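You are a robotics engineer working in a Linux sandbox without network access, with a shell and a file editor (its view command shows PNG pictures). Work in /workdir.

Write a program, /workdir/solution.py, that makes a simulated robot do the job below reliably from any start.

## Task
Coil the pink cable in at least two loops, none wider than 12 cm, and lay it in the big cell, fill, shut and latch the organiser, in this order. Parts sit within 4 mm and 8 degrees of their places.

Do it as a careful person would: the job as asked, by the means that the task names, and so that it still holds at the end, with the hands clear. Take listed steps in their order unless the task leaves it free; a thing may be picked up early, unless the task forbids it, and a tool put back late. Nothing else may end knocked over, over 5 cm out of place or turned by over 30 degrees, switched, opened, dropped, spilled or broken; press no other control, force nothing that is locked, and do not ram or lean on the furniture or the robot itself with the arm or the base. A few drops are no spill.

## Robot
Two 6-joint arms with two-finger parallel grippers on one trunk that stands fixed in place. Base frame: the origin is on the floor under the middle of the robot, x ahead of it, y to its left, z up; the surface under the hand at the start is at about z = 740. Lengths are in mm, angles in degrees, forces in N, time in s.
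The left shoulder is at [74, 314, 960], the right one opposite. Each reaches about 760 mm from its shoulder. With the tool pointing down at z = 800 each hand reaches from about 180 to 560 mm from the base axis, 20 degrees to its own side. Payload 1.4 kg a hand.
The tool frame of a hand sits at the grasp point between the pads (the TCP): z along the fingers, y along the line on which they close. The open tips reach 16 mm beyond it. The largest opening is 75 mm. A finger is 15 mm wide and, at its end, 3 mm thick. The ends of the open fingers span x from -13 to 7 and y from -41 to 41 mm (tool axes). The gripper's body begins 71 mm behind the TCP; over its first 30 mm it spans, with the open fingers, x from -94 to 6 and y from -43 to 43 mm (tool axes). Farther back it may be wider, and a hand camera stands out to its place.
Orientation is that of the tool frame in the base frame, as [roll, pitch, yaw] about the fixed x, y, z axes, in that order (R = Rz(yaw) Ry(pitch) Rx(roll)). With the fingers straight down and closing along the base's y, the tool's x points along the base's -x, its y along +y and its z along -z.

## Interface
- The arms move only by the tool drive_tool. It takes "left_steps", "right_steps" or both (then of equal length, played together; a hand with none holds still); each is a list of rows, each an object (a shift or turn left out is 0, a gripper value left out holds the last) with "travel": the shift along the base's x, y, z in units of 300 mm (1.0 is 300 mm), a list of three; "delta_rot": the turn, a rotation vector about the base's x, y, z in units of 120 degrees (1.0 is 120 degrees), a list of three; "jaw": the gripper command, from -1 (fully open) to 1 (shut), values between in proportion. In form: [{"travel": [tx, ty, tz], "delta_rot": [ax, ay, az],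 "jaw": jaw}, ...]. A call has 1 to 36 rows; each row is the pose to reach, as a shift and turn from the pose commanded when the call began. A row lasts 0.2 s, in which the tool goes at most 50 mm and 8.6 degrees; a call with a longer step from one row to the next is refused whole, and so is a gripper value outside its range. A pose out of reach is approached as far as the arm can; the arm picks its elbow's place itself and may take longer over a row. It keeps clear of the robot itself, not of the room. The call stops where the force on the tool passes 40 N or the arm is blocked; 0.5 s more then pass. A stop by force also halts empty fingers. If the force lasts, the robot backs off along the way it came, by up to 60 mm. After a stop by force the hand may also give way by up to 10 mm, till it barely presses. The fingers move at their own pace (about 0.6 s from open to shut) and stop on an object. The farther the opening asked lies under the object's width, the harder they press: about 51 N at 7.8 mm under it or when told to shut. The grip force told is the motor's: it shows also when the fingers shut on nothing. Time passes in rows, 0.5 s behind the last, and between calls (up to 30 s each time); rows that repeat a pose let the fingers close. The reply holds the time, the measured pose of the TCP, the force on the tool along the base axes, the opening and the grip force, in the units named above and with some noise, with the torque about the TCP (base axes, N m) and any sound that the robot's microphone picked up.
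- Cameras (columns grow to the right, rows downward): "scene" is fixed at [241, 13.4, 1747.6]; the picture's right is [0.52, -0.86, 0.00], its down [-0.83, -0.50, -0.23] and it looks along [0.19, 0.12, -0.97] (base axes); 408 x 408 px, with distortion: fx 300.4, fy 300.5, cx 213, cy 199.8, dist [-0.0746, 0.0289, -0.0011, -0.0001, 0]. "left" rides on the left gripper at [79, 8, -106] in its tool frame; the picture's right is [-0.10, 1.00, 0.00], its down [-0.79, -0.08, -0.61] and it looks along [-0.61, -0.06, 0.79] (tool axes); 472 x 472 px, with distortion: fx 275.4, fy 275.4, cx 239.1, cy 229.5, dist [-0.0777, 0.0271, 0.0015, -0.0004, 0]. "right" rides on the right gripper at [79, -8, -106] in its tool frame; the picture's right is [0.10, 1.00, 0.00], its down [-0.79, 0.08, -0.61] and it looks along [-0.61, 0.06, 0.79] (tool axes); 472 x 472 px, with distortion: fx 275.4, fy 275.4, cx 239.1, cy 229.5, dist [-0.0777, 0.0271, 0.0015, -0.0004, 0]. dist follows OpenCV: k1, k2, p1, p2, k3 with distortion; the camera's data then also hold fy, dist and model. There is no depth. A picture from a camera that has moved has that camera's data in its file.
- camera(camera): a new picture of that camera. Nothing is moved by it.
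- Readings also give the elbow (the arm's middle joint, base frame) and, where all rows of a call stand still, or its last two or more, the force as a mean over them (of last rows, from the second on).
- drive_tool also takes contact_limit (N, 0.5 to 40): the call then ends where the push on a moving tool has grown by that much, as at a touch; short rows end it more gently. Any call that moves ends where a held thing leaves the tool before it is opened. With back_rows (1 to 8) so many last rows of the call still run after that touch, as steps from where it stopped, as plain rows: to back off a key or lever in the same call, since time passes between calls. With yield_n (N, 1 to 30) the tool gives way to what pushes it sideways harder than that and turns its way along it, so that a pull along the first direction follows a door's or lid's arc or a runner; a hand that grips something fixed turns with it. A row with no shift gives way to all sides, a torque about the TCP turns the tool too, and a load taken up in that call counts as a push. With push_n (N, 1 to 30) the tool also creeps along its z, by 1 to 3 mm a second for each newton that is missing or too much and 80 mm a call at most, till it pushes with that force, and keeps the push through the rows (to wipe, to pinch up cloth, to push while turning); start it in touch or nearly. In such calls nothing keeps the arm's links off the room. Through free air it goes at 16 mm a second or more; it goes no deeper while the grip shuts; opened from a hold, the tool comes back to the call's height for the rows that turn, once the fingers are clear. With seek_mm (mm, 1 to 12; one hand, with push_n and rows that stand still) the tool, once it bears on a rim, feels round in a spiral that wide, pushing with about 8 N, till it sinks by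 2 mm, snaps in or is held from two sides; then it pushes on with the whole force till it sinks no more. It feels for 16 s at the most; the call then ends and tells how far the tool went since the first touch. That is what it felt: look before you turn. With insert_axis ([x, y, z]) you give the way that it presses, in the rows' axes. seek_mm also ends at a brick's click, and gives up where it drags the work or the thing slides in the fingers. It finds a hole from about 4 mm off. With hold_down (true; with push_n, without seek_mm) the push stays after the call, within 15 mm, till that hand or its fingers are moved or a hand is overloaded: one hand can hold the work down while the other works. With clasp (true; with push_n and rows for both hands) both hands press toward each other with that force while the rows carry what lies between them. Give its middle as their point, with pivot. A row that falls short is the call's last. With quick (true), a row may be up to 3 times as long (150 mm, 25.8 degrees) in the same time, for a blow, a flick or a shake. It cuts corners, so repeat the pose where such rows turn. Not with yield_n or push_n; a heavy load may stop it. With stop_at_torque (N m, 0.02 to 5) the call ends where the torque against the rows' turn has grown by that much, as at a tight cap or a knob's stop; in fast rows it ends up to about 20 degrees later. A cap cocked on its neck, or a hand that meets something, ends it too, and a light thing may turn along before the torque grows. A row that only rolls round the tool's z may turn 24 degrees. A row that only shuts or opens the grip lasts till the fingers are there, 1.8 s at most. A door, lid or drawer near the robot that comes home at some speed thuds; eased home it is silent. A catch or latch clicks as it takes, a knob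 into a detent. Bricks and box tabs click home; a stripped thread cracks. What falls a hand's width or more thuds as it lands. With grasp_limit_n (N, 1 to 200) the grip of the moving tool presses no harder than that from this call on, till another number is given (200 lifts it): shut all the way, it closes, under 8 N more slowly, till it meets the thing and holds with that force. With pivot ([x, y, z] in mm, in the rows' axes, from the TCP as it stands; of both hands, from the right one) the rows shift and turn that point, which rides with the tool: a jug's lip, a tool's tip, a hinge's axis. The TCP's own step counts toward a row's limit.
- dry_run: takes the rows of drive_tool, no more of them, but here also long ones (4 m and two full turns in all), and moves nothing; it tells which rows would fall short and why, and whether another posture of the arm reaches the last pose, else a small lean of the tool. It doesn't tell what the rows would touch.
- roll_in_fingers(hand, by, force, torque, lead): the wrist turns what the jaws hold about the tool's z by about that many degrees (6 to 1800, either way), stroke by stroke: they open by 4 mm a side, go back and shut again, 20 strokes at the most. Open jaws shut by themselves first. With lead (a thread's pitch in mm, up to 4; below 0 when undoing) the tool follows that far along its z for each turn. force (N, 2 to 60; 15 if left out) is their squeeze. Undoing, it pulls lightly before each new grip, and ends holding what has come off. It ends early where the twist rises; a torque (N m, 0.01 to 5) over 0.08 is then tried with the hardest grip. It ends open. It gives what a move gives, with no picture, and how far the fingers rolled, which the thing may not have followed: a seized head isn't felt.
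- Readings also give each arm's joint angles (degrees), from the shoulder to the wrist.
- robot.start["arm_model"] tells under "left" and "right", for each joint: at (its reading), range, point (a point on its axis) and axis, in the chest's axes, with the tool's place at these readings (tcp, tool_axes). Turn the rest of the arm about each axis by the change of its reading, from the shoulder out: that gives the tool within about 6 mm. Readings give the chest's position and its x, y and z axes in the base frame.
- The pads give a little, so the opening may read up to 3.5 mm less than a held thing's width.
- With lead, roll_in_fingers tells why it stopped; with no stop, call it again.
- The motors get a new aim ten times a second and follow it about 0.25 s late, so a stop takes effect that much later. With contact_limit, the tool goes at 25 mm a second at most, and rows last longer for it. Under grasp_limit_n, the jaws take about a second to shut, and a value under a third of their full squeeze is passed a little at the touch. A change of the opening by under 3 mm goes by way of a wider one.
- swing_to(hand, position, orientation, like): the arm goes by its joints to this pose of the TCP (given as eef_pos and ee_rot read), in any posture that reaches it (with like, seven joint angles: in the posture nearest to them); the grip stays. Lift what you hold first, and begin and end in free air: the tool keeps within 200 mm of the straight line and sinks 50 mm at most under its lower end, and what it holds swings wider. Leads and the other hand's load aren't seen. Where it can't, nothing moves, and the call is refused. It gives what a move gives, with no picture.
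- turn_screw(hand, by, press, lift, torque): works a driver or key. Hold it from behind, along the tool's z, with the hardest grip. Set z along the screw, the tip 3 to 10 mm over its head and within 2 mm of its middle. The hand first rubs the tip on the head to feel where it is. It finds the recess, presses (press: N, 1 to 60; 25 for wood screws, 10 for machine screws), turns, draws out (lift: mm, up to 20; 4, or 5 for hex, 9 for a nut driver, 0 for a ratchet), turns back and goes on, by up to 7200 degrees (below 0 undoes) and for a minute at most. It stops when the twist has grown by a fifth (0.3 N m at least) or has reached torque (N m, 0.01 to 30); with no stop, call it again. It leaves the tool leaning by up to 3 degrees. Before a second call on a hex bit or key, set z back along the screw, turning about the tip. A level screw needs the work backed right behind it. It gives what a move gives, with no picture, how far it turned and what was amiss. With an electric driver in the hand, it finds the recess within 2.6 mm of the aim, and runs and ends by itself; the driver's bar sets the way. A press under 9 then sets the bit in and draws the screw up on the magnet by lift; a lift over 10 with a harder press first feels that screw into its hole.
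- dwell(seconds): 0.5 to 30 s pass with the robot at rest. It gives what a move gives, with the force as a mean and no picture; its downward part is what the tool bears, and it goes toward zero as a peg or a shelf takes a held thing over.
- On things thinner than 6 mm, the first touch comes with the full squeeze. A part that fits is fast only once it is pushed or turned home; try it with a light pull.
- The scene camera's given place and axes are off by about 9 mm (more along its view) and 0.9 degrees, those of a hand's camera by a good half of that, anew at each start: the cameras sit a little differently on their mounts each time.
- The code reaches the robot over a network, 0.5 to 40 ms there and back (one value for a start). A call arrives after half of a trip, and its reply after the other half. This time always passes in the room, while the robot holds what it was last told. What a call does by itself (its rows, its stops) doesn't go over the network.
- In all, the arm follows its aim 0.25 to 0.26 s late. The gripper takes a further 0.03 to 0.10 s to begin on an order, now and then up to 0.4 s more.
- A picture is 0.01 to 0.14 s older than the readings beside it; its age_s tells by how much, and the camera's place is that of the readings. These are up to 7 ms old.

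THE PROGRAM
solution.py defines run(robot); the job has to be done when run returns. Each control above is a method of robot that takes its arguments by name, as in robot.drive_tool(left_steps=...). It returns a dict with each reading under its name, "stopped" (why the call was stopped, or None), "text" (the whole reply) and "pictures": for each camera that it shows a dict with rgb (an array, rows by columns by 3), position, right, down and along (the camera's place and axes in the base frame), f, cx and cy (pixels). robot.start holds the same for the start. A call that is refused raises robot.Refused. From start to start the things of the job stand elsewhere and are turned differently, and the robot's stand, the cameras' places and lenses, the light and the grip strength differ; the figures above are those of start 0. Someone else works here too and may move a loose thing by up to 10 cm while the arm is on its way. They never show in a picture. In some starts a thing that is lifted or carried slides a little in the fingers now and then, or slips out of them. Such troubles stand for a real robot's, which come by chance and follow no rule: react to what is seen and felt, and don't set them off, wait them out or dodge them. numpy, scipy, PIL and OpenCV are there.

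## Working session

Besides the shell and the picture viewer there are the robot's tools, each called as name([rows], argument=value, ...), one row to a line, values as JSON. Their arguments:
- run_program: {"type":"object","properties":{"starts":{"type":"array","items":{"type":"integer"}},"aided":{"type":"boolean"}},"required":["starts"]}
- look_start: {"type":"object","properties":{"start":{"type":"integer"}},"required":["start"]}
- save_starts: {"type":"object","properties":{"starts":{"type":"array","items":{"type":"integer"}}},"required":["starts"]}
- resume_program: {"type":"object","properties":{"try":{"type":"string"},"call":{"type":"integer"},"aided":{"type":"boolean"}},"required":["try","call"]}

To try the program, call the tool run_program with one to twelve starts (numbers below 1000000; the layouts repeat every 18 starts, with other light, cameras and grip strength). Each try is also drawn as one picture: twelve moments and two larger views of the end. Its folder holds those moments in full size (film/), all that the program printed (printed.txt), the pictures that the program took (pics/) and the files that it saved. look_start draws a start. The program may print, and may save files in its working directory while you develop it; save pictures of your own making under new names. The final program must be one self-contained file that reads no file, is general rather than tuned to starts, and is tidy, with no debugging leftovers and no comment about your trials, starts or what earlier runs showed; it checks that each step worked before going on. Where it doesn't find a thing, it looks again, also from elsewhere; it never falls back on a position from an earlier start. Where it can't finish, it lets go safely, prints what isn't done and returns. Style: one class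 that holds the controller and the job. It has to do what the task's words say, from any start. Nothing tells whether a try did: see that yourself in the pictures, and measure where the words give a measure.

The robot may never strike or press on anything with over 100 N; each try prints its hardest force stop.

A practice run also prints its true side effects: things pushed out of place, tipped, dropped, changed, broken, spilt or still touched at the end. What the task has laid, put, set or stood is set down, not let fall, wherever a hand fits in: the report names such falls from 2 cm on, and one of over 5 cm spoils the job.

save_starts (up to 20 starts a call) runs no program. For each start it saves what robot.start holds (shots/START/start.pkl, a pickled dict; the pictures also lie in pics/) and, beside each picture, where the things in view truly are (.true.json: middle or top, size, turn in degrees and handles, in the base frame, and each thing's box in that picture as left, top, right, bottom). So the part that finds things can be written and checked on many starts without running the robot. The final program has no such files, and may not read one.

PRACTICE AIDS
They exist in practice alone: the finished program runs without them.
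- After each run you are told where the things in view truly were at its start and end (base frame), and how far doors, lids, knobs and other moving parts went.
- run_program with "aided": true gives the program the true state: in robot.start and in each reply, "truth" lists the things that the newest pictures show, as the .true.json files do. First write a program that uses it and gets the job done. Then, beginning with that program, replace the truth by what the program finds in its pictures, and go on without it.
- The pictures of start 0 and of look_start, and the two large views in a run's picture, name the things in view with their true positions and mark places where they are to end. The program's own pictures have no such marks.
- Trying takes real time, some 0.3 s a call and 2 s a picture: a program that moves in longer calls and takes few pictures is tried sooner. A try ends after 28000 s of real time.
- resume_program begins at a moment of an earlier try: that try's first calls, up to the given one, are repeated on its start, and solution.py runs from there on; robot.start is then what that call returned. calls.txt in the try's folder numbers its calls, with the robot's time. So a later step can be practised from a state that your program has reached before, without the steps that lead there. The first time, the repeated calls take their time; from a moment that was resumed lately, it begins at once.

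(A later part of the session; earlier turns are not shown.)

```bash
cd /workdir && cat dev/t_p7.py dev/hook.py dev/sim_sw.py dev/opt_lobe.py; cat dev/rod.py
```

```text
def test(s, robot):
    import os
    if int(os.getcwd().split('start')[-1]) // 18 % 2: ANCHOR[:] = 48, 26
    views = s.survey()
    pickle.dump(dict(views=views, error=s.error, box=s.box, start={k: v for k, v in robot.start.items() if k != 'pictures'}), open('cal.pkl', 'wb'))
    pitch = s.take_middle()
    if pitch is None: return s.note('no middle')
    s.rise('left', 820)
    s.anchor(pitch, 55, 25, 50, 28)
    pickle.dump(dict(error=s.error, box=s.box, level=s.level), open('state.pkl', 'wb'))
    s.park_plug([s.box[:2] + p for p in ([130, -220], [150, -130], [150, -400], [0, -330])])
    s.snap('anchor')
    def cell():
        v = s.look('right', s.box[:2] + [0, -10], yaw=s.radial('right', s.box), height=900, lean=5)
        if v: s.show(v, s.box[:2], 100, height=TABLE + 14)
    s.note('B', s.lobe(1, 380, pitch)); cell()
    s.note('A', s.lobe(-1, -100, pitch)); cell()
    s.park('right')
    s.anchor(pitch, 24, 44, 30, 12); s.anchor(pitch, 24, 46, 12, 12)
    s.let_go('left'); s.park('left'); cell()


import pickle, traceback
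def run(robot):
    np.set_printoptions(precision=1, suppress=True, linewidth=200, legacy='1.25')
    if 'RESUME' in globals():
        now = robot.start; robot.start = pickle.load(open(f'/workdir/runs/{RESUME}/cal.pkl', 'rb'))['start']; s = Job(robot)
        s.__dict__.update(pickle.load(open(f'/workdir/runs/{RESUME}/{globals().get("STATE", "state")}.pkl', 'rb'))); s.reply = {**s.reply, **now}
        [s.resume(h) for h in HANDS]
    else: s = Job(robot)
    try: test(s, robot)
    except Exception: s.note(traceback.format_exc()[-900:]); print('EXC')
import sys; sys.path.insert(0,'/workdir/dev')
from rod import *
from sim_rel import widths
from multiprocessing import Pool
H=lambda a: np.array([np.cos(np.radians(a)),np.sin(np.radians(a))])
wrap=lambda a:(a+180)%360-180
Rz=lambda a:Rot.from_euler('z',a,degrees=True).as_matrix()
def Lean(v): return Rot.from_rotvec(np.radians([-v[1],v[0],0])).as_matrix()   # top leans toward v (degrees)
class W(Rod):
    """hand state: position, yaw of the held piece's forward direction, lean vector"""
    def init(s): s.st=[None,None]; s.gap=[0,0]; s.flip=[0,0]; s.seg_of=[0,0]; return s
    def put(s,h,st):
        s.st[h]=st; R=Lean(st[4:6])@Rz(st[3]); Rod.setp(s,h,st[:3],R); F=R@Rz(s.flip[h])
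        for j,sg in enumerate((1,-1)):
            s.d.mocap_pos[3*h+1+j]=(st[:3]+F@[0,sg*s.gap[h],-3])/1000; s.d.mocap_quat[3*h+1+j]=quat(F)
    def release(s,h):
        Rod.release(s,h); s.d.mocap_pos[3*h+1:3*h+3,2]=3
    def take(s,h,i,near,flip=0):
        c,R=s.seg(i); y=np.degrees(np.arctan2(R[1,0],R[0,0]))+(180 if i==0 else 0); y=near+wrap(y-near)
        s.gap[h]=10 if i==0 else 8 if i==s.n+1 else 4.2; s.flip[h]=flip; s.seg_of[h]=i
        s.grab(h,i,R=Rz(y)); s.put(h,np.r_[c,y,0,0]); return y
    def to(s,T,*tg):
        a=[(h,s.st[h].copy(),np.r_[p,y,(l[0] if l else s.st[h][4:6])]) for h,p,y,*l in tg]
        def fn(u):
            for h,p,q in a: s.put(h,p+(q-p)*u)
        s.run(T,fn)
    def up(s,h,d,T=.4): s.to(T,(h,s.st[h][:3]+[0,0,d],s.st[h][3]))
def lay(s,h,sg,ax,o,y1,pe,snaps=(5,11,17)):
    """sg=+1 counter-clockwise. ax: angle of the anchor round the cell."""
    y0=s.st[h][3]; N=20
    def P(u):
        a=pe-sg*(1-u)*o.ph; r=o.rho+(o.re-o.rho)*u
        return [*(r*H(a)-o.off*H(ax)*(1-u)),o.ze+(o.h-o.ze)*(1-u)]
    ya=y0+(y1-y0)*o.pre
    s.to(1.5,(h,P(0),ya)); s.snap('top')
    for j in range(1,N+1):
        u=j/N; s.to(.2,(h,P(u),ya+(y1-ya)*min(1,u/o.done)))
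        if j in snaps: s.snap(j)
    s.snap('end'); s.release(h); s.run(.8); s.snap('free')
def trial(kw):
    o=dict(mid=22,h=300,rho=30,re=35,ph=360,off=20,pre=.5,done=.9,ze=16,mu=.65,mub=.65,Lgb=98,gj=1,sh=13,ra=62,za=12,YA=-343,YB=343,ax=225,pe=60,m2=18,anc=1); o.update(kw); o=type('o',(),o)
    S={13:S13,1:S1}[o.sh]; S=S-S[0]+[130,-200]
    s=W(S,Lgb=o.Lgb,gj=o.gj,mu=o.mu,mub=o.mub,ky=1/50,mw=.15,ms=.07,box=(0,0,0)).init()
    s.take(0,0,0,180); s.up(0,80); s.to(2.5,(0,[-20,330,70],90)); s.up(0,0)
    s.take(1,o.mid,270,180); s.up(1,50)
    s.to(1.2,(1,[*(o.ra*H(o.ax)),60],o.ax+90,45*H(o.ax)),(0,[60,330,60],0)); s.up(1,o.za-60); s.snap(str(list(kw.values())))
    lay(s,0,-1,o.ax,o,o.YA,o.pe)
    s.release(1); s.run(.6); s.snap('swap')
    s.take(1,s.n+1,-60); s.up(1,10); p=s.st[1][:3]
    if o.anc:
        P=s.pts()[10:28]; i=10+np.argmax((P[:-1,:2]+P[1:,:2])@H(135)); y=s.take(0,i,225,180)
        s.to(.6,(0,[*(o.ra*H(135)),o.za],225,45*H(135)))
    s.to(1,(1,[80,-300,40],30))
    lay(s,1,1,135,o,o.YB,-o.pe,(8,14))
    s.release(0); s.run(.6); s.snap('done')
    print(kw,widths(s.pts()),flush=True)
    return s.log
def main(trial):
    A=eval(sys.argv[1])
    with Pool(2) as p: L=p.map(trial,A)
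    m=max(map(len,L))
    cv2.imwrite('/workdir/v/a.png',np.vstack([draw(l,box=np.array([0,0,0.]),c=(0,0),span=230,size=135,cols=m) for l in L]))
if __name__=='__main__': main(trial)
import sys,time,pickle; sys.path.insert(0,'/workdir/dev')
from sim_sw import *
from sim_rel import setshape
def halves():
    out=[]
    for S in (S1,S13):
        P=resample(S,45); a=np.unwrap(np.arctan2(*np.diff(P,axis=0).T[::-1])); k=np.diff(a)
        out+=[(k,0),(k[::-1],1)]
    return out
HV=halves()
def world(seed,L,dt=.004):
    g=np.random.default_rng(seed); k,wide=HV[seed%4]; L=L+g.uniform(-25,25); n=int(round(L/20.1))
    s=W(np.c_[np.linspace(0,1,5)*L,np.full(5,-400)],l0=.015,l1=.038 if wide else .028,settle=.004,Lgb=98*g.uniform(.92,1.08),gj=g.uniform(.7,1.1),mu=g.uniform(.5,.8),mub=g.uniform(.4,.8),ky=g.uniform(.9,1.1)/50,mw=.15,ms=.15 if wide else .07,n=n,L=L,box=(0,0,g.uniform(-35,35)),dt=dt).init()
    mem=np.clip(np.r_[k,0][-(n+1):],-.45,.45)+g.normal(0,.06,n+1); mem[-1]+=g.uniform(0,.7); mem[0]+=g.uniform(0,.5)
    sg=np.where(np.arange(n+1)<s.mid,-1,1)
    # start: an arc from the anchor, rising to the plug
    Ls=s.lens*1000; t=np.radians(180+np.r_[0,np.cumsum(mem)]*0+np.linspace(0,200,n+2)); up=np.radians(np.linspace(0,25,n+2))
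    P=np.vstack([[0,0,0],np.cumsum(Ls[:,None]*np.c_[np.cos(t)*np.cos(up),np.sin(t)*np.cos(up),np.sin(up)],0)]); P+=[0,50,45]-(P[0]+P[1])/2
    s.m.qpos_spring[s.qz]=mem*sg; s.m.qpos_spring[s.qy]=g.normal(0,.05,n+1); setshape(s,P)
    s.grab(0,0,R=Rz(180)); s.gap[0]=4.2; s.flip[0]=180*g.integers(2); s.put(0,np.r_[0,50,45,180,0,0.])
    c,R=s.seg(n+1); s.grab(1,n+1,R=R); s.gap[1]=10 if wide else 8; s.flip[1]=180; s.st[1]=np.r_[c,380,-25*H(20)]
    return s,g
NW=6
def unpack(x): return x[:4],x[4:].reshape(NW,4)
def run(x,seed,L,Y,log=False):
    s,g=world(seed,L); A,Wp=unpack(x); ea=np.r_[g.normal(0,5,2),g.normal(0,2)]; eh=np.r_[g.normal(0,5,2),g.normal(0,2)]; Y=Y+g.uniform(-25,25)
    hy=180+A[2]+g.normal(0,6); anchor=(0,np.r_[0,A[0],A[1]]+ea,hy,40*H(hy-90)+A[3]*H(hy))
    ld=H(270+g.uniform(-45,45)); lean=lambda z:(15+z/14)*ld
    for j,w in enumerate(Wp):
        y=180+Y-w[3]; tg=[(1,w[:3]+eh,y,lean(w[2])*g.uniform(.5,1.2))]
        T=1.0 if j==0 else .55
        s.to(T,*(tg+[anchor] if j==0 else tg))
        if log: s.snap(j)
    s.run(.1); s.release(1); s.run(.5); P=s.pts()
    if not np.isfinite(P).all(): return 100,[]
    Q=P[3:,:2]@Rz(s.box[2])[:2,:2]; out=np.maximum(np.abs(Q)-[60,64],0).max(1); z=P[3:,2]
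    a=np.unwrap(np.arctan2(P[:,1],P[:,0])); turn=(a[-1]-a[0])/2/np.pi; r=np.linalg.norm(P[:-1,:2],axis=1)
    c=np.sqrt(out.max())+.1*out.mean()+.15*np.maximum(z[3:]-20,0).mean()+.04*max(0,z[3:].max()-25)+6*max(0,1.3-turn*440/L)+.05*max(0,r.max()-56)+.05*max(0,25-r.min())
    if log: s.snap('%.1f t%.2f'%(c,turn))
    return c,[(t,P,Hh,s.box[2]) for t,P,Hh in s.log]
def limits(x):
    A,Wp=unpack(x); p=0
    p+=max(0,ZA-A[1])+max(0,A[0]-58)+max(0,abs(A[3])-25)*.3
    for j,w in enumerate(Wp):
        p+=max(0,w[2]-330)*.2+max(0,-w[3])*.3+max(0,np.hypot(w[0],w[1])-150)*.2
        if w[2]<220: p+=max(0,80-np.hypot(w[0],w[1]-A[0]))*.3+max(0,w[1]-(A[0]-50))*.3
        p+=max(0,(XMIN if w[2]<170 else -90)-w[0])*.3+max(0,w[0]-(90 if w[2]>170 else XMAX))*.3
        p+=max(0,(14 if np.hypot(w[0],w[1])<42 else 40)-w[2])*.5
    p+=max(0,Wp[-1,2]-24)*.5+max(0,np.hypot(*Wp[-1,:2])-42)*.5
    return p*.3
ZA=28
import os
XMIN=float(os.environ.get('XMIN',-200)); XMAX=float(os.environ.get('XMAX',200))
def ev(a): return run(*a)[0]
def show(x,L,Y,seeds,pool):
    R=pool.starmap(run,[(x,k,L,Y,True) for k in seeds]); ims=[draw([l[:3] for l in r[1]],box=np.array([0,0,r[1][0][3]]),span=230,size=120,cols=7) for r in R]
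    cv2.imwrite('/workdir/v/o.png',np.vstack([np.hstack(ims[i:i+2]) for i in range(0,len(ims),2)])); return [round(r[0],1) for r in R]
X0=np.r_[48,26,10,10, 0,-10,300,120, 25,-20,240,90, 25,-5,180,60, -20,-25,120,30, -10,-45,60,0, 25,-30,20,0.]
SG=np.r_[5,4,15,10,np.tile([22,22,25,35],5),15,12,3,15.]
def cma(x,sg,L,Y,gens,pool,lam=16,ns=3,name='o'):
    n=len(x); mu=lam//2; w=np.log(mu+.5)-np.log(np.arange(1,mu+1)); w/=w.sum(); me=1/(w**2).sum()
    C=np.eye(n); pc=np.zeros(n); cc=4/(n+4); c1=2/((n+1.3)**2+me)*3; cm=3*2*(me-2+1/me)/((n+2)**2+me); g=np.random.default_rng(); sig=1
    for it in range(gens):
        B=np.linalg.cholesky(C); Z=g.standard_normal((lam//2,n))@B.T; Z=np.vstack([Z,-Z]); X=x+sig*Z*sg; seeds=g.integers(10**6)*4+np.arange(ns)+g.integers(4)
        f=np.array(pool.map(ev,[(c,int(k),L,Y) for c in X for k in seeds],chunksize=ns)).reshape(lam,ns).mean(1); F=f+[limits(c) for c in X]
        o=np.argsort(F)[:mu]; d=w@Z[o]; x=x+sig*d*sg; pc=(1-cc)*pc+np.sqrt(cc*(2-cc)*me)*d
        C=(1-c1-cm)*C+c1*np.outer(pc,pc)+cm*(Z[o].T*w)@Z[o]; sig*=.975
        print(it,'med %.2f best %.2f lim %.2f'%(np.median(f),f[o[0]],limits(x)),flush=True); pickle.dump(x,open(f'/workdir/v/{name}.pkl','wb'))
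    return x
if __name__=='__main__':
    L,Y,gens=map(int,sys.argv[1:4]); name=sys.argv[4]; x=pickle.load(open(f'/workdir/v/{sys.argv[5]}.pkl','rb')) if len(sys.argv)>5 else X0
    with Pool(2) as pool:
        if gens: x=cma(x,SG*(float(sys.argv[6]) if len(sys.argv)>6 else 1),L,Y,gens,pool,name=name)
        t=time.time(); print(show(x,L,Y,range(10),pool),time.time()-t); print(np.round(x[:4])); print(np.round(x[4:]).reshape(-1,4))
import numpy as np, mujoco, cv2
from scipy.spatial.transform import Rotation as Rot
from scipy.interpolate import splprep, splev
def resample(P,n):
    P=np.asarray(P,float); s=np.r_[0,np.cumsum(np.linalg.norm(np.diff(P,axis=0),axis=1))]
    t=np.linspace(0,s[-1],n); return np.c_[[np.interp(t,s,P[:,k]) for k in range(P.shape[1])]].T
def smooth(P,n=400):
    t,u=splprep(np.asarray(P,float).T,s=0); return np.array(splev(np.linspace(0,1,n),t)).T
def quat(R): return Rot.from_matrix(R).as_quat()[[3,0,1,2]]
class Rod:
    """shape: 2D polyline (mm) from the wide plug's back to the small plug's back. z=0 is the table."""
    def __init__(s,shape,l0=0.038,l1=0.028,settle=0.3,Lgb=80,gj=0.7,mu=0.6,mub=0.4,ky=1/45,mw=0.2,ms=0.08,n=44,L=885,box=None,dt=0.002,keep=1.0):
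        P=resample(shape,n+1); e=np.diff(P,axis=0); a=np.unwrap(np.arctan2(e[:,1],e[:,0]))
        a=np.r_[a[0],a,a[-1]]; l=L/n/1000; rho=0.02; EI=rho*9.81*(Lgb/1000)**3; s.EI=EI
        s.n=n; s.l=l; s.ky=ky*1000*l
        lens=np.r_[l0,np.full(n,l),l1]; s.lens=lens; mid=(n+2)//2; s.mid=mid
        k=EI/l; dmp=k*0.02; arm=max(k*dt*dt*1.0,2e-8)
        def geom(i,sg):
            c=sg*lens[i]/2
            if i==0: return f'<geom type="box" pos="{c} 0 0" size="{l0/2} {0.0075 if l0>.03 else .002} {0.004 if l0>.03 else .002}" mass="{mw*rho}"/>'
            if i==n+1: return f'<geom type="box" pos="{c} 0 0" size="{l1/2} {0.0075 if l1>.03 else .0055} {0.004 if l1>.03 else .003}" mass="{ms*rho}"/>'
            return f'<geom type="capsule" fromto="0 0 0 {sg*lens[i]} 0 0" size="0.0019" mass="{rho*l}"/>'
        def J(i): return ''.join(f'<joint name="{ax}{i}" axis="{v}" stiffness="{k*g}" damping="{dmp*g}" armature="{arm}"/>' for ax,v,g in (('z','0 0 1',1),('y','0 1 0',1),('x','1 0 0',gj)))
        fw=''.join(f'<body name="b{i}" pos="{lens[i-1]} 0 0">{J(i)}{geom(i,1)}' for i in range(mid+1,n+2))+'</body>'*(n+1-mid)
        bw=''.join(f'<body name="b{i}" pos="{0 if i==mid-1 else -lens[i+1]} 0 0">{J(i)}{geom(i,-1)}' for i in range(mid-1,-1,-1))+'</body>'*mid
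        B=''
        if box is not None:
            w=lambda x,y,sx,sy,z=.0135,sz=.0135: f'<geom type="box" pos="{x} {y} {z}" size="{sx} {sy} {sz}" friction="{mub}" priority="2" contype="1" conaffinity="0"/>'
            B=f'<body pos="{box[0]/1000} {box[1]/1000} 0" euler="0 0 {box[2]}">'+w(0,.0335,.064,.1015,-.003,.005)+w(.063,.0335,.001,.1015)+w(-.063,.0335,.001,.1015)+w(0,-.067,.064,.001)+w(0,.067,.064,.001)+w(0,.134,.064,.001)+w(0,.1,.001,.033)+w(.031,.1,.028,.028,.012,.01)+\
              f'<geom type="box" pos="0.131 .0335 .0165" euler="0 8.4 0" size=".065 .1015 .002" friction="{mub}" priority="2" contype="1" conaffinity="0"/></body>'
        H=''.join(f'<body name="h{h}" mocap="true" pos="0 0 2"/>'+''.join(f'<body name="f{h}{j}" mocap="true" pos="0 {j} 3"><geom type="mesh" mesh="fin" friction="0.8" priority="3" contype="1" conaffinity="0"/><geom type="box" size="0.05 0.036 0.05" pos="0.044 0 0.137" friction="0.8" priority="3" contype="1" conaffinity="0"/></body>' for j in (0,1)) for h in (0,1))
        E=''.join(f'<weld name="w{h}_{i}" body1="h{h}" body2="b{i}" active="false" solref="0.004 1" solimp="0.999 0.9999 0.001" torquescale="0.5"/>' for h in (0,1) for i in range(n+2))
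        xml=f'''<mujoco><option timestep="{dt}" integrator="implicitfast" cone="elliptic" impratio="10" tolerance="1e-6" iterations="20" jacobian="sparse"/>
<asset><mesh name="fin" scale=".001 .001 .001" vertex="-7 -1.5 0 -7 1.5 0 8 -1.5 0 8 1.5 0 -7 -2 87 -7 2 87 70 -2 87 70 2 87"/></asset><default><geom friction="{mu}" solref="0.005 1" solimp="0.97 0.995 0.001"/></default>
<worldbody><geom type="plane" size="2 2 .1" priority="1" contype="1" conaffinity="0"/>{B}{H}<body name="b{mid}"><freejoint/>{geom(mid,1)}{fw}{bw}</body></worldbody><equality>{E}</equality></mujoco>'''
        s.m=m=mujoco.MjModel.from_xml_string(xml); s.d=d=mujoco.MjData(m); s.box=box
        s.bid=np.array([m.body(f'b{i}').id for i in range(n+2)])
        ids=[i for i in range(n+2) if i!=mid]
        s.qz=np.array([m.joint(f'z{i}').qposadr[0] for i in ids]); s.qy=s.qz+1; s.qx=s.qz+2
        ang=np.array([a[i]-a[i-1] if i>mid else a[i]-a[i+1] for i in ids])
        d.qpos[s.qz]=ang; m.qpos_spring[s.qz]=ang*keep
        d.qpos[:3]=[*(P[mid-1]/1000),0.004]; d.qpos[3:7]=[np.cos(a[mid]/2),0,0,np.sin(a[mid]/2)]
        s.hand=[None,None]; s.log=[]; s.hp=[None,None]
        s.run(settle)
    def pts(s):
        X=s.d.xpos[s.bid]; A=s.d.xmat[s.bid].reshape(-1,3,3)[:,:,0]; m=s.mid
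        return 1000*np.vstack([X[:m]-A[:m]*s.lens[:m,None],X[m:],X[-1]+A[-1]*s.lens[-1]])
    def seg(s,i):
        P=s.pts(); return (P[i]+P[i+1])/2, s.d.xmat[s.bid[i]].reshape(3,3).copy()
    def plastic(s):
        q,r=s.d.qpos,s.m.qpos_spring; dz,dy=q[s.qz]-r[s.qz],q[s.qy]-r[s.qy]; n=np.hypot(dz,dy)+1e-9
        f=np.maximum(0,1-s.ky/n); r[s.qz]+=f*dz; r[s.qy]+=f*dy
    def run(s,T,fn=None):
        n=max(1,int(round(T/s.m.opt.timestep)))
        for k in range(n):
            if fn: fn((k+1)/n)
            mujoco.mj_step(s.m,s.d)
            if k%10==0: s.plastic()
    def setp(s,h,p,R):
        s.hp[h]=(np.array(p,float),R); s.d.mocap_pos[3*h]=np.array(p)/1000; s.d.mocap_quat[3*h]=quat(R)
    def grab(s,h,segs,p=None,R=None):
        segs=np.atleast_1d(segs); c,Rs=s.seg(segs[0])
        if p is None: p=c
        if R is None: R=Rot.from_euler('z',np.arctan2(Rs[1,0],Rs[0,0])).as_matrix()
        s.setp(h,p,R)
        for i in segs:
            e=s.m.equality(f'w{h}_{i}').id; b=s.bid[i]; Rb=s.d.xmat[b].reshape(3,3); c=s.seg(i)[0]/1000
            s.m.eq_data[e,:3]=Rb.T@(c-s.d.xpos[b]); s.m.eq_data[e,3:6]=R.T@(c-np.array(p)/1000); s.m.eq_data[e,6:10]=quat(R.T@Rb); s.d.eq_active[e]=1
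    def release(s,h):
        s.d.eq_active[h*(s.n+2):(h+1)*(s.n+2)]=0; s.hp[h]=None
    def move(s,T,*tg):
        """tg: (h, p, rotvec degrees)"""
        st=[(h,s.hp[h][0],np.array(p,float),s.hp[h][1],np.radians(rv)) for h,p,rv in tg]
        def fn(u):
            for h,p0,p1,R0,rv in st: s.setp(h,p0+(p1-p0)*u,Rot.from_rotvec(rv*u).as_matrix()@R0)
        s.run(T,fn)
    def snap(s,t=''): s.log.append((t,s.pts(),[None if h is None else h[0].copy() for h in s.hp]))
def draw(log,box=None,c=(0,0),span=400,size=260,cols=6):
    ims=[]
    for t,P,H in log:
        k=size/span; im=np.full((size+size//2,size,3),245,np.uint8)
        tp=lambda p:(int((size/2-(p[1]-c[1])*k)*16),int((size/2-(p[0]-c[0])*k)*16)); sd=lambda p:(tp(p)[0],int((size*1.5-4-p[2]*k)*16))
        if box is not None:
            R=Rot.from_euler('z',box[2],degrees=True).as_matrix()[:2,:2]
            Q=np.array([[62,66],[62,-66],[-62,-66],[-62,66]])@R.T+box[:2]
            cv2.polylines(im,[np.int32([tp(q) for q in Q])],True,(90,90,90),1,cv2.LINE_AA,4)
            cv2.rectangle(im,sd([0,box[1]+66,27]),sd([0,box[1]-66,0]),(90,90,90),1,cv2.LINE_AA,4)
        for i in np.argsort(P[1:,2]+P[:-1,2]):
            z=(P[i,2]+P[i+1,2])/2; col=(140,60,230) if z<12 else (0,150,230) if z<27 else (200,120,0)
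            w=4 if i==0 else 3 if i==len(P)-2 else 1
            cv2.line(im,tp(P[i]),tp(P[i+1]),col,w,cv2.LINE_AA,4); cv2.line(im,sd(P[i]),sd(P[i+1]),col,w,cv2.LINE_AA,4)
        for h in H:
            if h is not None: cv2.circle(im,tp(h),60,(0,140,0),1,cv2.LINE_AA,4)
        cv2.putText(im,str(t),(3,12),0,0.4,(0,0,0),1); im[:,-1]=0; im[-1]=0; ims.append(im)
    while len(ims)%cols: ims.append(np.zeros_like(ims[0]))
    return np.vstack([np.hstack(ims[r:r+cols]) for r in range(0,len(ims),cols)])
px1=[(292,130),(290,155),(285,180),(268,205),(240,217),(200,221),(160,218),(125,225),(95,245),(78,275),(68,310),(57,410),(64,455),(85,495),(125,522),(170,538),(260,555),(340,565),(400,568),(450,562),(490,548),(520,520),(545,472),(555,420),(558,360),(555,320),(538,287),(510,265),(465,254),(420,240),(396,218),(386,190),(386,160),(390,138)]
S1=smooth([(543-v*.6,-83-u*.6) for u,v in px1])
px13=[(68,138),(55,163),(44,188),(22,202),(0,212),(-17,235),(-14,263),(0,283),(30,314),(62,337),(100,346),(140,342),(200,318),(260,293),(300,272),(320,238),(314,202),(285,178),(235,164),(200,168),(175,187),(155,210),(132,219),(113,210),(109,188),(120,168)]
S13=smooth([(533-v,12-u) for u,v in px13])
```

View /workdir/v/a.png

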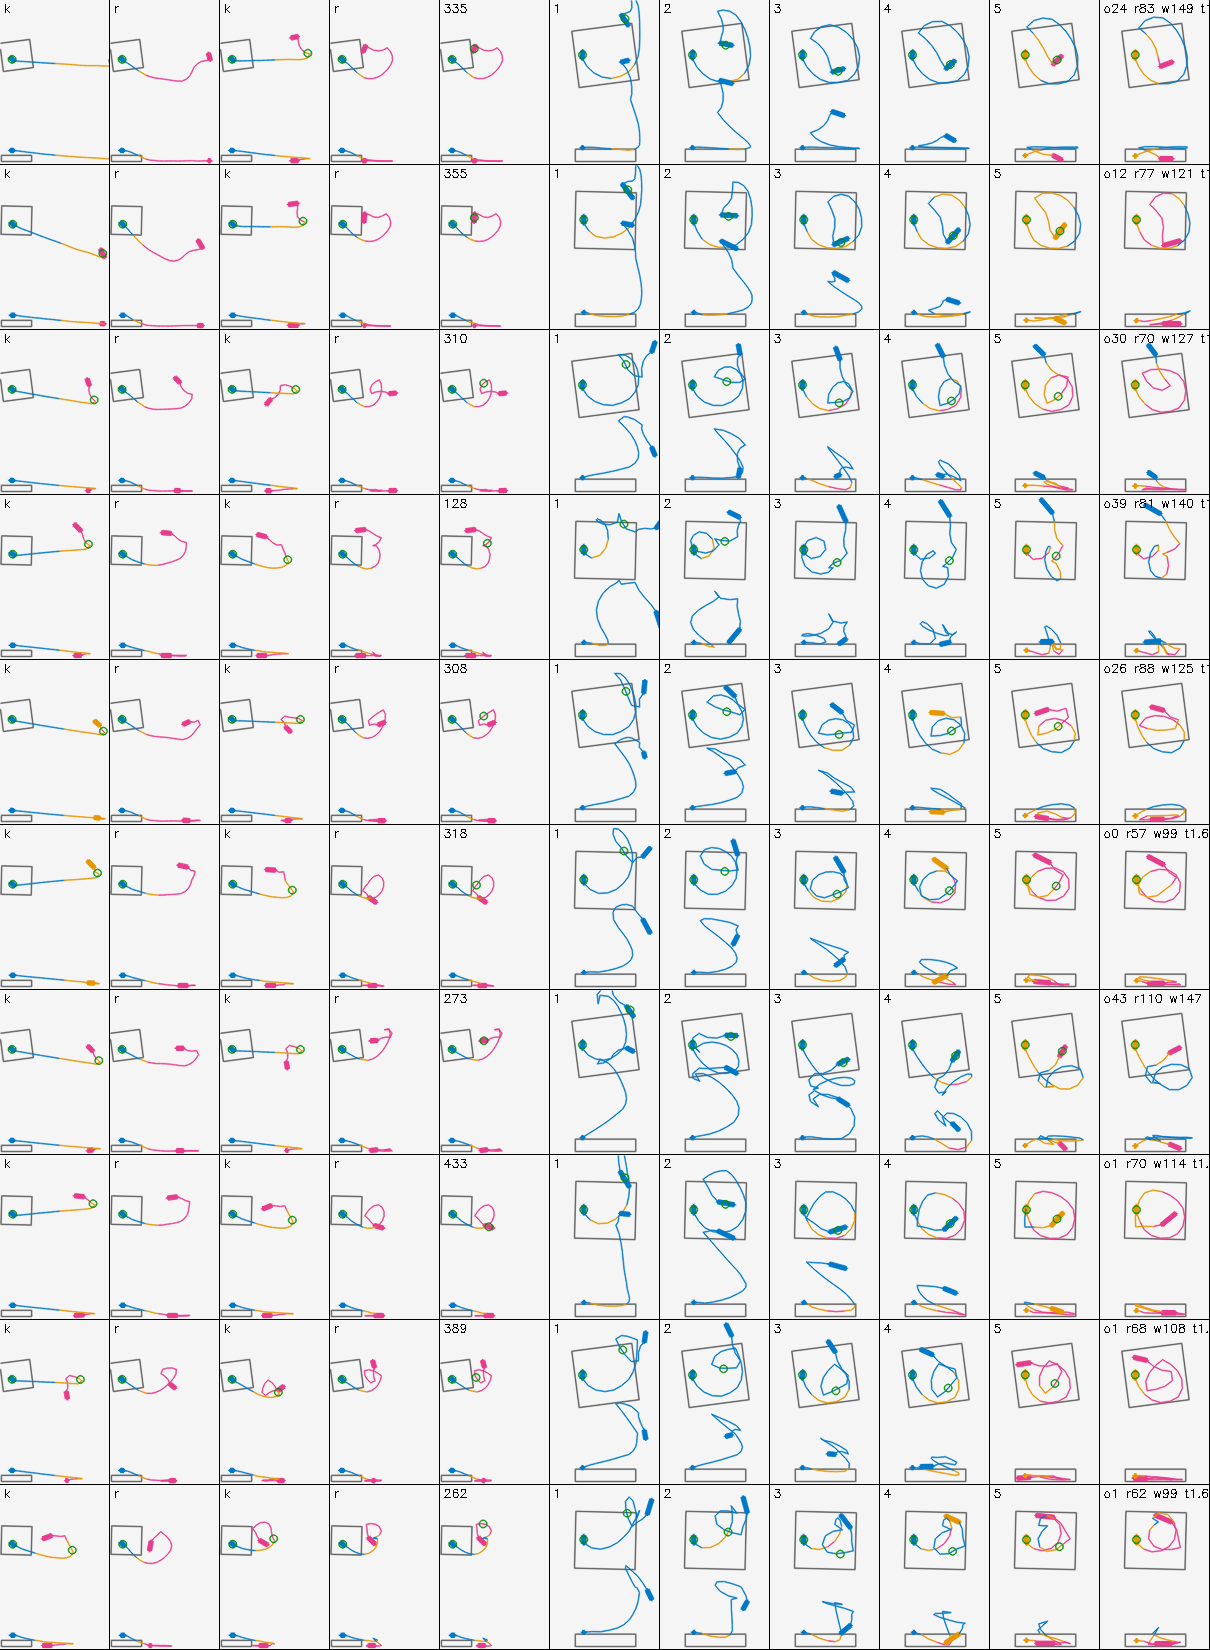

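```bash
cd /workdir && (N=16 R=8 nohup nice python dev/opt4.py 40 c,f > v/opt4.log 2>&1 &) ; nproc; sed -n 960,1351p dev/job.py
```

```text
2
            places = [at, at + [60, -100], at + [-50, -100]] + places
        return False

    # ---------------------------------------------------------------- the white cable

    def bundle_match(self, view, pose, camera, part):
        """How well the white cable's pattern at a pose (x, y, heading of its back, lift) correlates with a view."""
        pixels = self.project(view, self.placed(BUNDLE[part], pose), camera)
        seen = ndi.map_coordinates(view['bright'], pixels.T[::-1], order=1)
        return np.corrcoef(np.exp(seen), BUNDLE_SHADE[part])[0, 1] if seen.min() > 0 else 0.0

    def fit_bundle(self, view, pose, steps=(3, 3, 8, 0), part=slice(None)):
        """Score and pose of the best match of the white cable near a pose."""
        camera, pose = self.camera(view), np.array(pose, float)
        best = self.bundle_match(view, pose, camera, part)
        for scale in (1, 1, 1, 0.5, 0.5, 0.5, 0.25, 0.25, 0.12, 0.12, 0.06):
            for step, sign in product(np.diag(steps)[np.nonzero(steps)], (scale, -scale)):
                score = self.bundle_match(view, pose + sign * step, camera, part)
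                if score > best:
                    best, pose = score, pose + sign * step
        return best, pose

    def spot_bundle(self, view, centre, half):
        """Score and pose of the loose white cable in a view, searched this far round a place."""
        centre = np.asarray(centre, float)[:2]
        top = self.overhead(view, np.exp(view['bright']), centre, half + 30, 755.0, cell=2.0)
        places = centre + 2.0 * np.stack(np.mgrid[:len(top) - 30, :len(top) - 30], -1) - 2 * (half // 2)
        back, left = self.local(places)
        weight = np.where(self.off_box(places) > 0, 1, 0.8) * (ndi.minimum_filter(top, 25)[15:-15, 15:-15] > 0)
        weight[np.hypot(back + SMALL_CELL[1], left - SMALL_CELL[0]) < 25] = 0       # the cable that is packed already
        pattern = np.full((65, 65), 0.3, np.float32)
        pattern[tuple(np.int32(BUNDLE[:, 1::-1] + 32).clip(0, 64).T)] = BUNDLE_SHADE
        best = (0.0, np.r_[centre, 0, 0])
        for yaw in range(0, 360, 12):
            turned = ndi.rotate(ndi.gaussian_filter(pattern, 1.0), yaw, reshape=False, order=1, cval=0.3)[2:-2:2, 2:-2:2]
            score = cv2.matchTemplate(top, turned, cv2.TM_CCOEFF_NORMED) * weight
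            if score.max() > best[0]:
                best = score.max(), np.r_[places.reshape(-1, 2)[score.argmax()], yaw, 0]
        score, pose = self.fit_bundle(view, best[1])
        return score - 0.1 * (self.off_box(pose) == 0 and self.local(pose)[0] > HINGE), pose

    def find_bundle(self, last):
        """Pose of the loose white cable from a close view, looking first where it was last; or None."""
        places = [self.box[:2] + place for place in ([50, 270], [160, 230], [0, 350], [150, 360], [0, 150], [100, 0])]
        for place in last + places:
            view = self.look('left', place[:2], yaw=0.6 * self.radial('left', place), lean=5, height=930)
            score, pose = self.spot_bundle(view, place, 230) if view else (0, None)
            for aside in (0, 40) if score > 0.4 else ():
                radial = self.radial('left', pose)
                view = self.look('left', pose[:2] + 20 * heading(radial), yaw=radial + aside, height=845)
                score, found = self.spot_bundle(view, pose, 110) if view else (0, None)
                self.note('bundle', round(score, 2), found)
                if score > 0.5:
                    return found
        return None

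    def bundle_grip(self, pose, flip, lean, roll=0.0):
        """Pose of the left hand on the wide plug of the white cable."""
        rot, point = facing(pose[2] - 90 + flip, lean, roll), self.placed(WHITE_PLUG, pose)
        return self.resting('left', point, rot, 14, point[2]), rot

    def can_grip(self, pose, *stance):
        pos, rot = self.bundle_grip(pose, *stance)
        return all(self.reachable('left', pos + [0, 0, up], rot) for up in (-5, 60))

    def bundle_place(self):
        return np.r_[self.placed(SMALL_CELL)[:2], self.box[2], 2.0]

    def bundle_plan(self, pose):
        """A stance to pick the white cable up in, and where it goes: into its cell, or first to a handier place."""
        stances = [(flip, lean) for lean in (8, 0, 18, -10, 28) for flip in (0, 180)]
        for stance in stances:
            if self.can_grip(pose, *stance) and self.can_grip(self.bundle_place(), *stance):
                return (*stance, 0), self.bundle_place()
        spot = np.array([330.0, self.placed([215, 0, 0])[1]])
        for roll, stance, aside in product((0, 10, -10, 20, -20, 30, -30), stances, (0, 30, -30, 60, -60, 85, -85)):
            handy = np.r_[spot, self.radial('left', spot) + 90 + aside, 0]
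            if self.can_grip(pose, *stance, roll) and self.can_grip(handy, *stance) and self.can_grip(handy, 0, 8):
                return (*stance, roll), handy
        raise self.Failed('the white cable is out of reach')

    def take_bundle(self, pose, stance):
        """Pinch the white cable by its wide plug, after a look from right above; gives the hand's height over it."""
        pos, rot = self.bundle_grip(pose, *stance)
        self.approach('left', pos, rot, jaw=75)
        self.move('left', pos + [0, 0, 40], rot, step=20, hold=1)
        view = self.picture('left')
        if self.off_box(pose) == 0:
            (back, left), swing = self.local(pose), pose[2] - self.box[2]
            score = self.relocate(view, 24, 6)
            seen = np.r_[self.placed([left, back, 0])[:2], self.box[2] + swing, 0]
        else:
            score, seen = self.fit_bundle(view, pose)
        self.note('close', score, seen - pose)
        if score < 0.5:
            return None
        seen[3] = pose[3]
        pos, rot = self.bundle_grip(seen, *stance)
        width = self.pinch('left', self.placed(WHITE_PLUG, seen), rot, 24, WHITE_PLUG[2] + seen[3], learn=False, gently=seen[3] > 0)
        self.note('white', np.round(stance), width, self.pose('left')[0] - pos)
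        return self.pose('left')[0][2] - pos[2] if 11 < width < 17 else None

    def held_miss(self, stance, over):
        """Shift and turn that bring the held white cable over its cell, from the holes in its plug and the cell's rim."""
        view = self.picture('left')
        self.relocate(view, 24, 6)
        pos, rot = self.pose('left')
        pose = np.r_[0, 0, bearing(rot[:2, 1]) + stance[0], -over]
        pose += np.insert(pos - self.bundle_grip(np.r_[pose[:3], 0], *stance[:2])[0], 2, 0)
        holes = self.placed(HOLES, pose)
        top = self.overhead(view, view['bright'], holes, (7, 10), holes[2], pose[2], 0.5)
        across, along = np.mgrid[-8:9, -5:6] / 2
        pair = cv2.matchTemplate(top, np.float32(-np.exp(-((np.abs(across) - 2.7) ** 2 + along ** 2) / 2.5)), cv2.TM_CCOEFF_NORMED)
        back, left = (np.array(np.unravel_index(pair.argmax(), pair.shape)) - (np.array(pair.shape) - 1) / 2) / 2
        self.note('holes', round(pair.max(), 2), left, back)
        if pair.max() > 0.42:
            pose[:2] = self.placed([left, back, 0], pose)[:2]
        miss = self.bundle_place() - pose
        return miss[:2], wrap(miss[2])

    def set_bundle(self, goal, stance, over):
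        """Carry the white cable to a place and lower it there, into the organiser by sight; False if it is lost."""
        def shift(miss, swing, height):
            now, (sent, rot) = self.pose('left')[0], self.target['left']
            self.move('left', sent + [*miss, pos[2] + over + height - now[2]], turn('z', swing) @ rot, step=6, hold=1)
            return self.pose('left')[0] - [*(now[:2] + miss), pos[2] + over + height]

        self.rise('left', self.pose('left')[0][2] + 45)
        pos, rot = self.bundle_grip(goal, *stance[:2])
        self.move('left', pos + [0, 0, 48], rot, step=25, angle=6)
        if self.opening('left') < 11:
            return False
        self.move('left', pos + [0, 0, 40], step=15, hold=1)
        if self.off_box(goal) > 0:
            shift([0, 0], 0, -3)
            return self.opening('left') > 11
        for aside in (0, 3, -3):
            miss, swing = self.held_miss(stance, over)
            rest = shift(miss + aside * heading(self.box[2]), swing, 33)
            rest = shift(-rest[:2], 0, 26)
            rest = shift(-rest[:2], 0, 8)
            self.note('down', aside, miss, round(swing, 1), rest)
            if rest[2] < 12 or aside < 0 or self.opening('left') < 11:
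                break
            self.move('left', self.target['left'][0] + [0, 0, 38], step=15, hold=1)
        for height in (2, -2) if rest[2] < 12 else ():
            miss, swing = self.held_miss(stance, over)
            self.note('centre', miss, round(swing, 1), shift(np.clip(miss, -4, 4), np.clip(swing, -4, 4), height))
        return self.opening('left') > 11

    def packed_bundle(self):
        """Pose of the white cable in its cell, with whether it sits right; None if it is not there."""
        view = self.view_box('left', SMALL_CELL, 855)
        lift = [0, 0, 0, 2 + self.lift]
        score, pose = self.fit_bundle(view, self.spot_bundle(view, self.bundle_place(), 30)[1] + lift, (1, 1, 3, 0))
        clear, rear = self.fit_bundle(view, np.r_[self.placed(SMALL_CELL * [1, -1, 1])[:2], self.box[2], 0] + lift, (1, 1, 3, 0))
        pose[3] = 2.0
        miss = self.bundle_place() - pose
        self.note('packed', round(score, 2), round(clear, 2), np.array(self.local(pose)), round(wrap(miss[2]), 1), round(miss[3], 1), np.array(self.local(rear))); self.show(view, self.placed(SMALL_CELL)[:2], 60, height=760)
        if score < 0.45:
            return None, False
        return pose, score > 0.85 * clear and np.linalg.norm(miss[:2]) < 3.2 and abs(wrap(miss[2]) - 1.5) < 5

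    def fill(self):
        """Set the loose white cable in the empty small cell, the same way round as the other one."""
        self.park('right')
        pose, last = None, []
        for attempt in range(7):
            pose = self.find_bundle(last) if pose is None else pose
            if pose is None:
                continue
            stance, goal = self.bundle_plan(pose)
            over = self.take_bundle(pose, stance)
            carried = over is not None and self.set_bundle(goal, stance, over)
            self.grip('left', 23, hold=1)
            self.move('left', self.target['left'][0] + [0, 0, 70], step=20)
            last, boxed, pose = [goal if carried else self.tip('left')], self.off_box(goal if carried else pose) == 0, None
            if boxed:
                pose, right = self.packed_bundle(); self.spy('packed')
                if right:
                    return
        raise self.Failed('the white cable does not sit in its cell')

    # ---------------------------------------------------------------- the lid and the latches

    def view_box(self, hand, point=(33, 0, 0), height=890):
        """Look at a point of the organiser and take the organiser's pose anew; gives the view."""
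        for aside, more in ((0, 0), (30, 0), (-30, 40), (0, 80)):
            place = self.placed(point)[:2]
            view = self.look(hand, place, yaw=self.radial(hand, place) + SIDE[hand] * aside, height=height + more)
            if view and self.relocate(view):
                return view
        raise self.Failed('the organiser was not found again')

    def wall_grip(self, radius, lean, angle=LID_OPEN, box=None):
        """Pose of the left hand as it pinches the lid's left wall, with the lid at this angle."""
        box = self.box if box is None else box
        rot = facing(box[2], lean + LID_OPEN - angle)
        return self.placed([134.5, *lid_point(radius, 1, angle)], box) - rot @ PAD, rot

    def wall_stance(self, angles, boxes):
        """Radius and lean with which the left hand can hold the lid at these angles and places, or None."""
        for lean, radius in product((5, 15, 25, -8), (90, 70, 105)):
            if all(self.reachable('left', *self.wall_grip(radius, lean, angle, box), 6) for angle, box in product(angles, boxes)):
                return radius, lean
        return None

    def take_lid(self, radius, lean):
        """Pinch the left wall of the open lid; False if the fingers do not find it."""
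        pos, rot = self.wall_grip(radius, lean)
        self.approach('left', pos, rot, jaw=24)
        if 0.4 < self.pinch('left', pos + rot @ PAD, rot, 24, lid_point(radius, 6)[1], learn=False, gently=True) < 4:
            return True
        self.note('no wall', self.opening('left'))
        self.let_go('left')
        return False

    def prop(self, hand, angles, depths, outside):
        """Poses in which the shut fingers, coming from their side, touch the lid's edge on its outside or inside."""
        sideways = np.r_[heading(self.box[2] + 90), 0]
        for roll, lean in sorted(product((50, 40, 60), (0, 12, -12, 24, -24, 36, -36)), key=lambda pair: abs(pair[0] - 50) + abs(pair[1])):
            rot, poses = facing(self.box[2], lean, -SIDE[hand] * roll), []
            for angle, depth in zip(angles, depths):
                normal = np.r_[heading(self.box[2]) * np.sin(np.radians(angle)), np.cos(np.radians(angle))] * (1 if outside else -1)
                edge = self.placed([33.3 + SIDE[hand] * 100, *lid_point(100, 8 * outside, angle)])
                section = np.array([[x, y, 0] for x in (7, -9 - depth) for y in (-5, 5)]) @ rot.T
                section -= np.outer(section @ sideways, rot[:, 2]) / (rot[:, 2] @ sideways)
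                poses.append((edge + (depth - TIP) * rot[:, 2] - (section @ normal).min() * normal, rot))
            if all(self.reachable(hand, *pose) for pose in poses):
                return poses
        return None

    def lid_plan(self):
        """How the left hand raises the lid, the right one pushes it over and the left one lowers it."""
        return (self.wall_stance((LID_OPEN, 160, 132), [self.box]), self.prop('right', (148, 134, 118, 103, 88, 76, 66), [30] * 7, True),
                self.prop('left', (62, 48, 35, 24, 15), (30, 30, 26, 18, 10), False))

    def latch_pose(self, hand, back, height):
        """Pose with the near fingertip at a point before a latch, and the far one over the lid."""
        rot = turn(np.r_[heading(self.box[2] + 90), 0], -14.5) @ facing(self.box[2] - 90 * SIDE[hand])
        return self.placed([LATCHES[hand], back, height]) - TIP * rot[:, 2] + SIDE[hand] * 36 * rot[:, 1], rot

    def handy(self, box):
        """Whether the hands could fill, shut and latch the organiser if it stood there."""
        now, self.box = self.box, box
        good = (all(self.reachable(hand, *self.latch_pose(hand, -80, height)) for hand, height in product(HANDS, (750, 790)))
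                and self.can_grip(self.bundle_place() - [8, 0, 0, 0], 0, 8) and None not in self.lid_plan())
        self.box = now
        return good

    def make_room(self):
        """Slide the organiser by its lid, if the hands cannot work on it where it stands, and no farther than they need."""
        for attempt in range(3):
            self.park('left')
            middle = self.placed([33, 0, 0])[:2]
            for shift, swing in sorted(product(range(-40, 81, 8), range(-30, 31, 5)), key=lambda pair: np.hypot(pair[0], 1.8 * pair[1])):
                goal = np.r_[middle + [shift, 0] - 33 * heading(self.box[2] + swing + 90), self.box[2] + swing]
                if abs(goal[2]) <= abs(self.box[2]) + 5 and self.handy(goal):
                    break
            else:
                raise self.Failed('the organiser stands out of reach')
            self.note('room', shift, swing)
            if shift == swing == 0:
                return
            goal += (goal - self.box) * 0.1
            stance = self.wall_stance([LID_OPEN], [self.box, goal])
            if stance and self.take_lid(*stance):
                self.drive('left', *[self.wall_grip(*stance, 185, box) for box in np.linspace(self.box, goal, 3)], step=10, angle=3)
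                self.move('left', *self.wall_grip(*stance, box=goal), hold=1)
                self.let_go('left')
                self.box = goal
            self.view_box('left')
        self.park('left')

    def lid_angle(self, view):
        """The angle at which the lid's lines fit a view best."""
        def support(angle):
            found = self.edges(view, self.box, lid_lines(angle)[[1, 4, 5, 6, 7]], 2.5)
            return np.sum(np.abs(self.edge_terms(view, self.box, found)[0]) < 1.2)
        angles = [0, 3, 6, 10, 15, 22, *range(72, 110, 3), 182, 185, LID_OPEN]
        self.note('lid', [(angle, support(angle)) for angle in sorted(angles, key=support)[-3:]])
        return max(angles, key=support)

    def swing_lid(self, upright):
        """Raise the lid with the left hand, push it over with the right one, and ease it down with the left."""
        self.park('left')
        stance, push, catch = self.lid_plan()
        if stance is None or push is None:
            raise self.Failed('the lid is out of reach')
        if not upright:
            if not self.take_lid(*stance):
                return
            self.spy('taken')
            self.drive('left', *[self.wall_grip(*stance, angle) for angle in np.linspace(180, 132, 6)], step=15, angle=5)
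            self.spy('raised')
            self.view_box('right', (-25, -15, 0), 900)
            push = self.lid_plan()[1] or push
            self.move('right', self.target['right'][0] + [0, -100, 20])
        right = np.r_[heading(self.box[2] - 90), 0]
        self.move('right', push[0][0] + 80 * right + [0, 0, 60], push[0][1], jaw=0)
        self.drive('right', (push[0][0] + 50 * right, push[0][1]), *push[:2], step=15)
        if not upright:
            self.grip('left', 24, hold=1); self.spy('handed')
            pos, rot = self.target['left']
            self.move('left', pos - 25 * rot[:, 2], step=10)
            self.move('left', pos - 50 * rot[:, 2] - 70 * right + [0, 0, 30], jaw=0)
        catch = self.lid_plan()[2] or catch
        if catch:
            self.move('left', catch[0][0] - 60 * right, catch[0][1], jaw=0)
            self.move('left', *catch[0], step=20)
        self.drive('right', *push[2:], step=12); self.spy('pushed')
        self.move('right', push[-1][0] + 70 * right + [0, 0, 50])
        if catch:
            self.drive('left', *catch[1:], step=12); self.spy('low')
            self.move('left', catch[-1][0] - 35 * right + [0, 0, 2], step=8); self.spy('out')
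        self.park('right')

    def shut(self):
        """Shut the lid."""
        for attempt in range(4):
            self.rise('left', 900)
            view = self.view_box('left', height=930); self.views.append(view)
            angle = self.lid_angle(view)
            if angle < 30:
                return
            if angle > 150:
                self.make_room()
            self.swing_lid(angle < 150)
        raise self.Failed('the lid is not shut')

    def latch(self, hand):
        """Fold a latch down with the near finger, press the lid with the far one, and squeeze till it clicks."""
        self.park(OTHER[hand])
        for press in (9, 13, 16):
            self.views.append(self.view_box(hand))
            self.move(hand, *self.latch_pose(hand, -73, 830), jaw=72)
            self.move(hand, *self.latch_pose(hand, -73, 787), step=15)
            lag = np.clip(self.pose(hand)[0] - self.target[hand][0], -8, 8)
            self.move(hand, self.latch_pose(hand, -72, 760)[0] - lag, step=5, hold=1)
            clicks = self.clicks; self.spy('down')
            self.move(hand, self.latch_pose(hand, -72, 758 - press)[0] - lag, step=5)
            self.note('pressed', self.pose(hand)[0] - self.latch_pose(hand, -72, 758)[0])
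            for width, force in ((67, 7), (63, 7), (59, 200), (52, 200)):
                self.grip(hand, width, hold=3, grasp_limit_n=force)
                if self.clicks > clicks:
                    break
            self.spy((width, force))
            self.move(hand, self.target[hand][0] + [0, 0, press + 4], step=5, grasp_limit_n=200)
            self.move(hand, self.target[hand][0] + [0, 0, 60], step=20, jaw=75)
            if self.clicks > clicks:
                return
        raise self.Failed(f'the {hand} latch did not click')

    def plot(self, top, cells):
        im = cv2.cvtColor(np.uint8(np.clip(np.nan_to_num(top, nan=.3), 0, 1) * 255), cv2.COLOR_GRAY2BGR)
        for k, c in enumerate(cells[::4]): cv2.circle(im, (int(c[1]), int(c[0])), 9 if k == 26 else 2, (0, 0, 255), -1)
        for a, b in LINES[[0, 1, 2, 3, 4, 10, 11, 12, 13]]: cv2.line(im, *(tuple(np.int32(self.placed(p)[:2] - MAP_CENTRE + MAP_HALF)[::-1].tolist()) for p in (a, b)), (0, 160, 0), 2)
        c = int(np.clip(self.box[1] - 120 - MAP_CENTRE[1] + MAP_HALF[1], 310, 610)); im = np.vstack([im, np.zeros((59, im.shape[1], 3), np.uint8)])[:, c - 310:c + 310]
        self.tile(im[::-1, ::-1].copy())

    def snap(self, tag='', half=260):
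        shot = self.robot.camera(camera='scene')['pictures']['scene']
        view = dict(focal=np.array([shot['f'], shot['fy']]), middle=np.array([shot['cx'], shot['cy']]), dist=np.array(shot['dist'], float))
        cam = np.array(shot['position'], float), np.array([shot['right'], shot['down'], shot['along']], float).T
        g = np.linspace(half, -half, 240); P = np.dstack([*np.meshgrid(self.box[0] + g, self.box[1] - 90 + g, indexing='ij'), np.full((240, 240), 750)])
        px = self.project(view, P, cam).astype(np.float32); im = cv2.remap(np.asarray(shot['rgb'], np.float32), px[..., 0], px[..., 1], cv2.INTER_CUBIC)
        im = np.uint8(np.clip(im[..., ::-1] * 110 / im.mean(), 0, 255)).copy(); cv2.putText(im, tag, (3, 14), 0, .5, (0, 255, 255), 1); self.tile(im)

    def spy(self, tag):
        truth = self.robot.camera(camera='scene').get('truth') or []
        box = [t for t in truth if t['name'] == 'guest cable organiser']; rel = []
        for t in truth if box else ():
            if 'white' in t['name']:
                d = np.array(t['centre']) - box[0]['centre']; rel.append(np.array([d[:2] @ heading(box[0]['yaw'] + 90), d[:2] @ heading(box[0]['yaw'] + 180) + 33.4, t['centre'][2] - 752, wrap(t['yaw'] - box[0]['yaw'])]))
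        self.note('spy', tag, *[t.get('now') if 'now' in t else np.r_[t['centre'], t['yaw']] for t in sorted(truth, key=lambda t: t['name']) if 'organiser' in t['name'] and abs(t.get('now', 0) - 88) > .3], *sorted(rel, key=lambda r: r[0]))

    def raw(self, hand, box=(90, 390)):
        v = self.picture(hand); a, b = box; im = cv2.resize(np.uint8(np.clip(v['rgb'][a - 40:b - 40, a:b, ::-1] * 1.4, 0, 255)), (240, 240), interpolation=cv2.INTER_AREA)
        self.tile(im)

    def tile(self, im):
        self.tiles = getattr(self, 'tiles', []) + [cv2.resize(im, (160, 160), interpolation=cv2.INTER_AREA)]
        tiles = self.tiles + [np.zeros_like(self.tiles[0])] * (-len(self.tiles) % 12)
        cv2.imwrite('tiles.png', np.vstack([np.hstack(tiles[k:k + 12]) for k in range(0, len(tiles), 12)]))

    def show(self, view, centre, half, strand=(), cell=None, yaw=0, width=0, height=TABLE + 3):
        im = np.uint8(np.clip(self.overhead(view, view['rgb'][..., ::-1].copy(), centre, half, height) * 1.3, 0, 255))
        for p in strand[::2]: cv2.circle(im, (int(p[1]), int(p[0])), 0, (255, 255, 0), -1)
        for sg in (-1, 1) if cell is not None else ():
            a, b = (cell + sg * (width + 3) / 2 * heading(yaw + 90) + k * heading(yaw) for k in (-6, 6))
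            cv2.line(im, (int(a[1]), int(a[0])), (int(b[1]), int(b[0])), (0, 255, 0), 2)
        self.tile(im[::-1, ::-1].copy())
```

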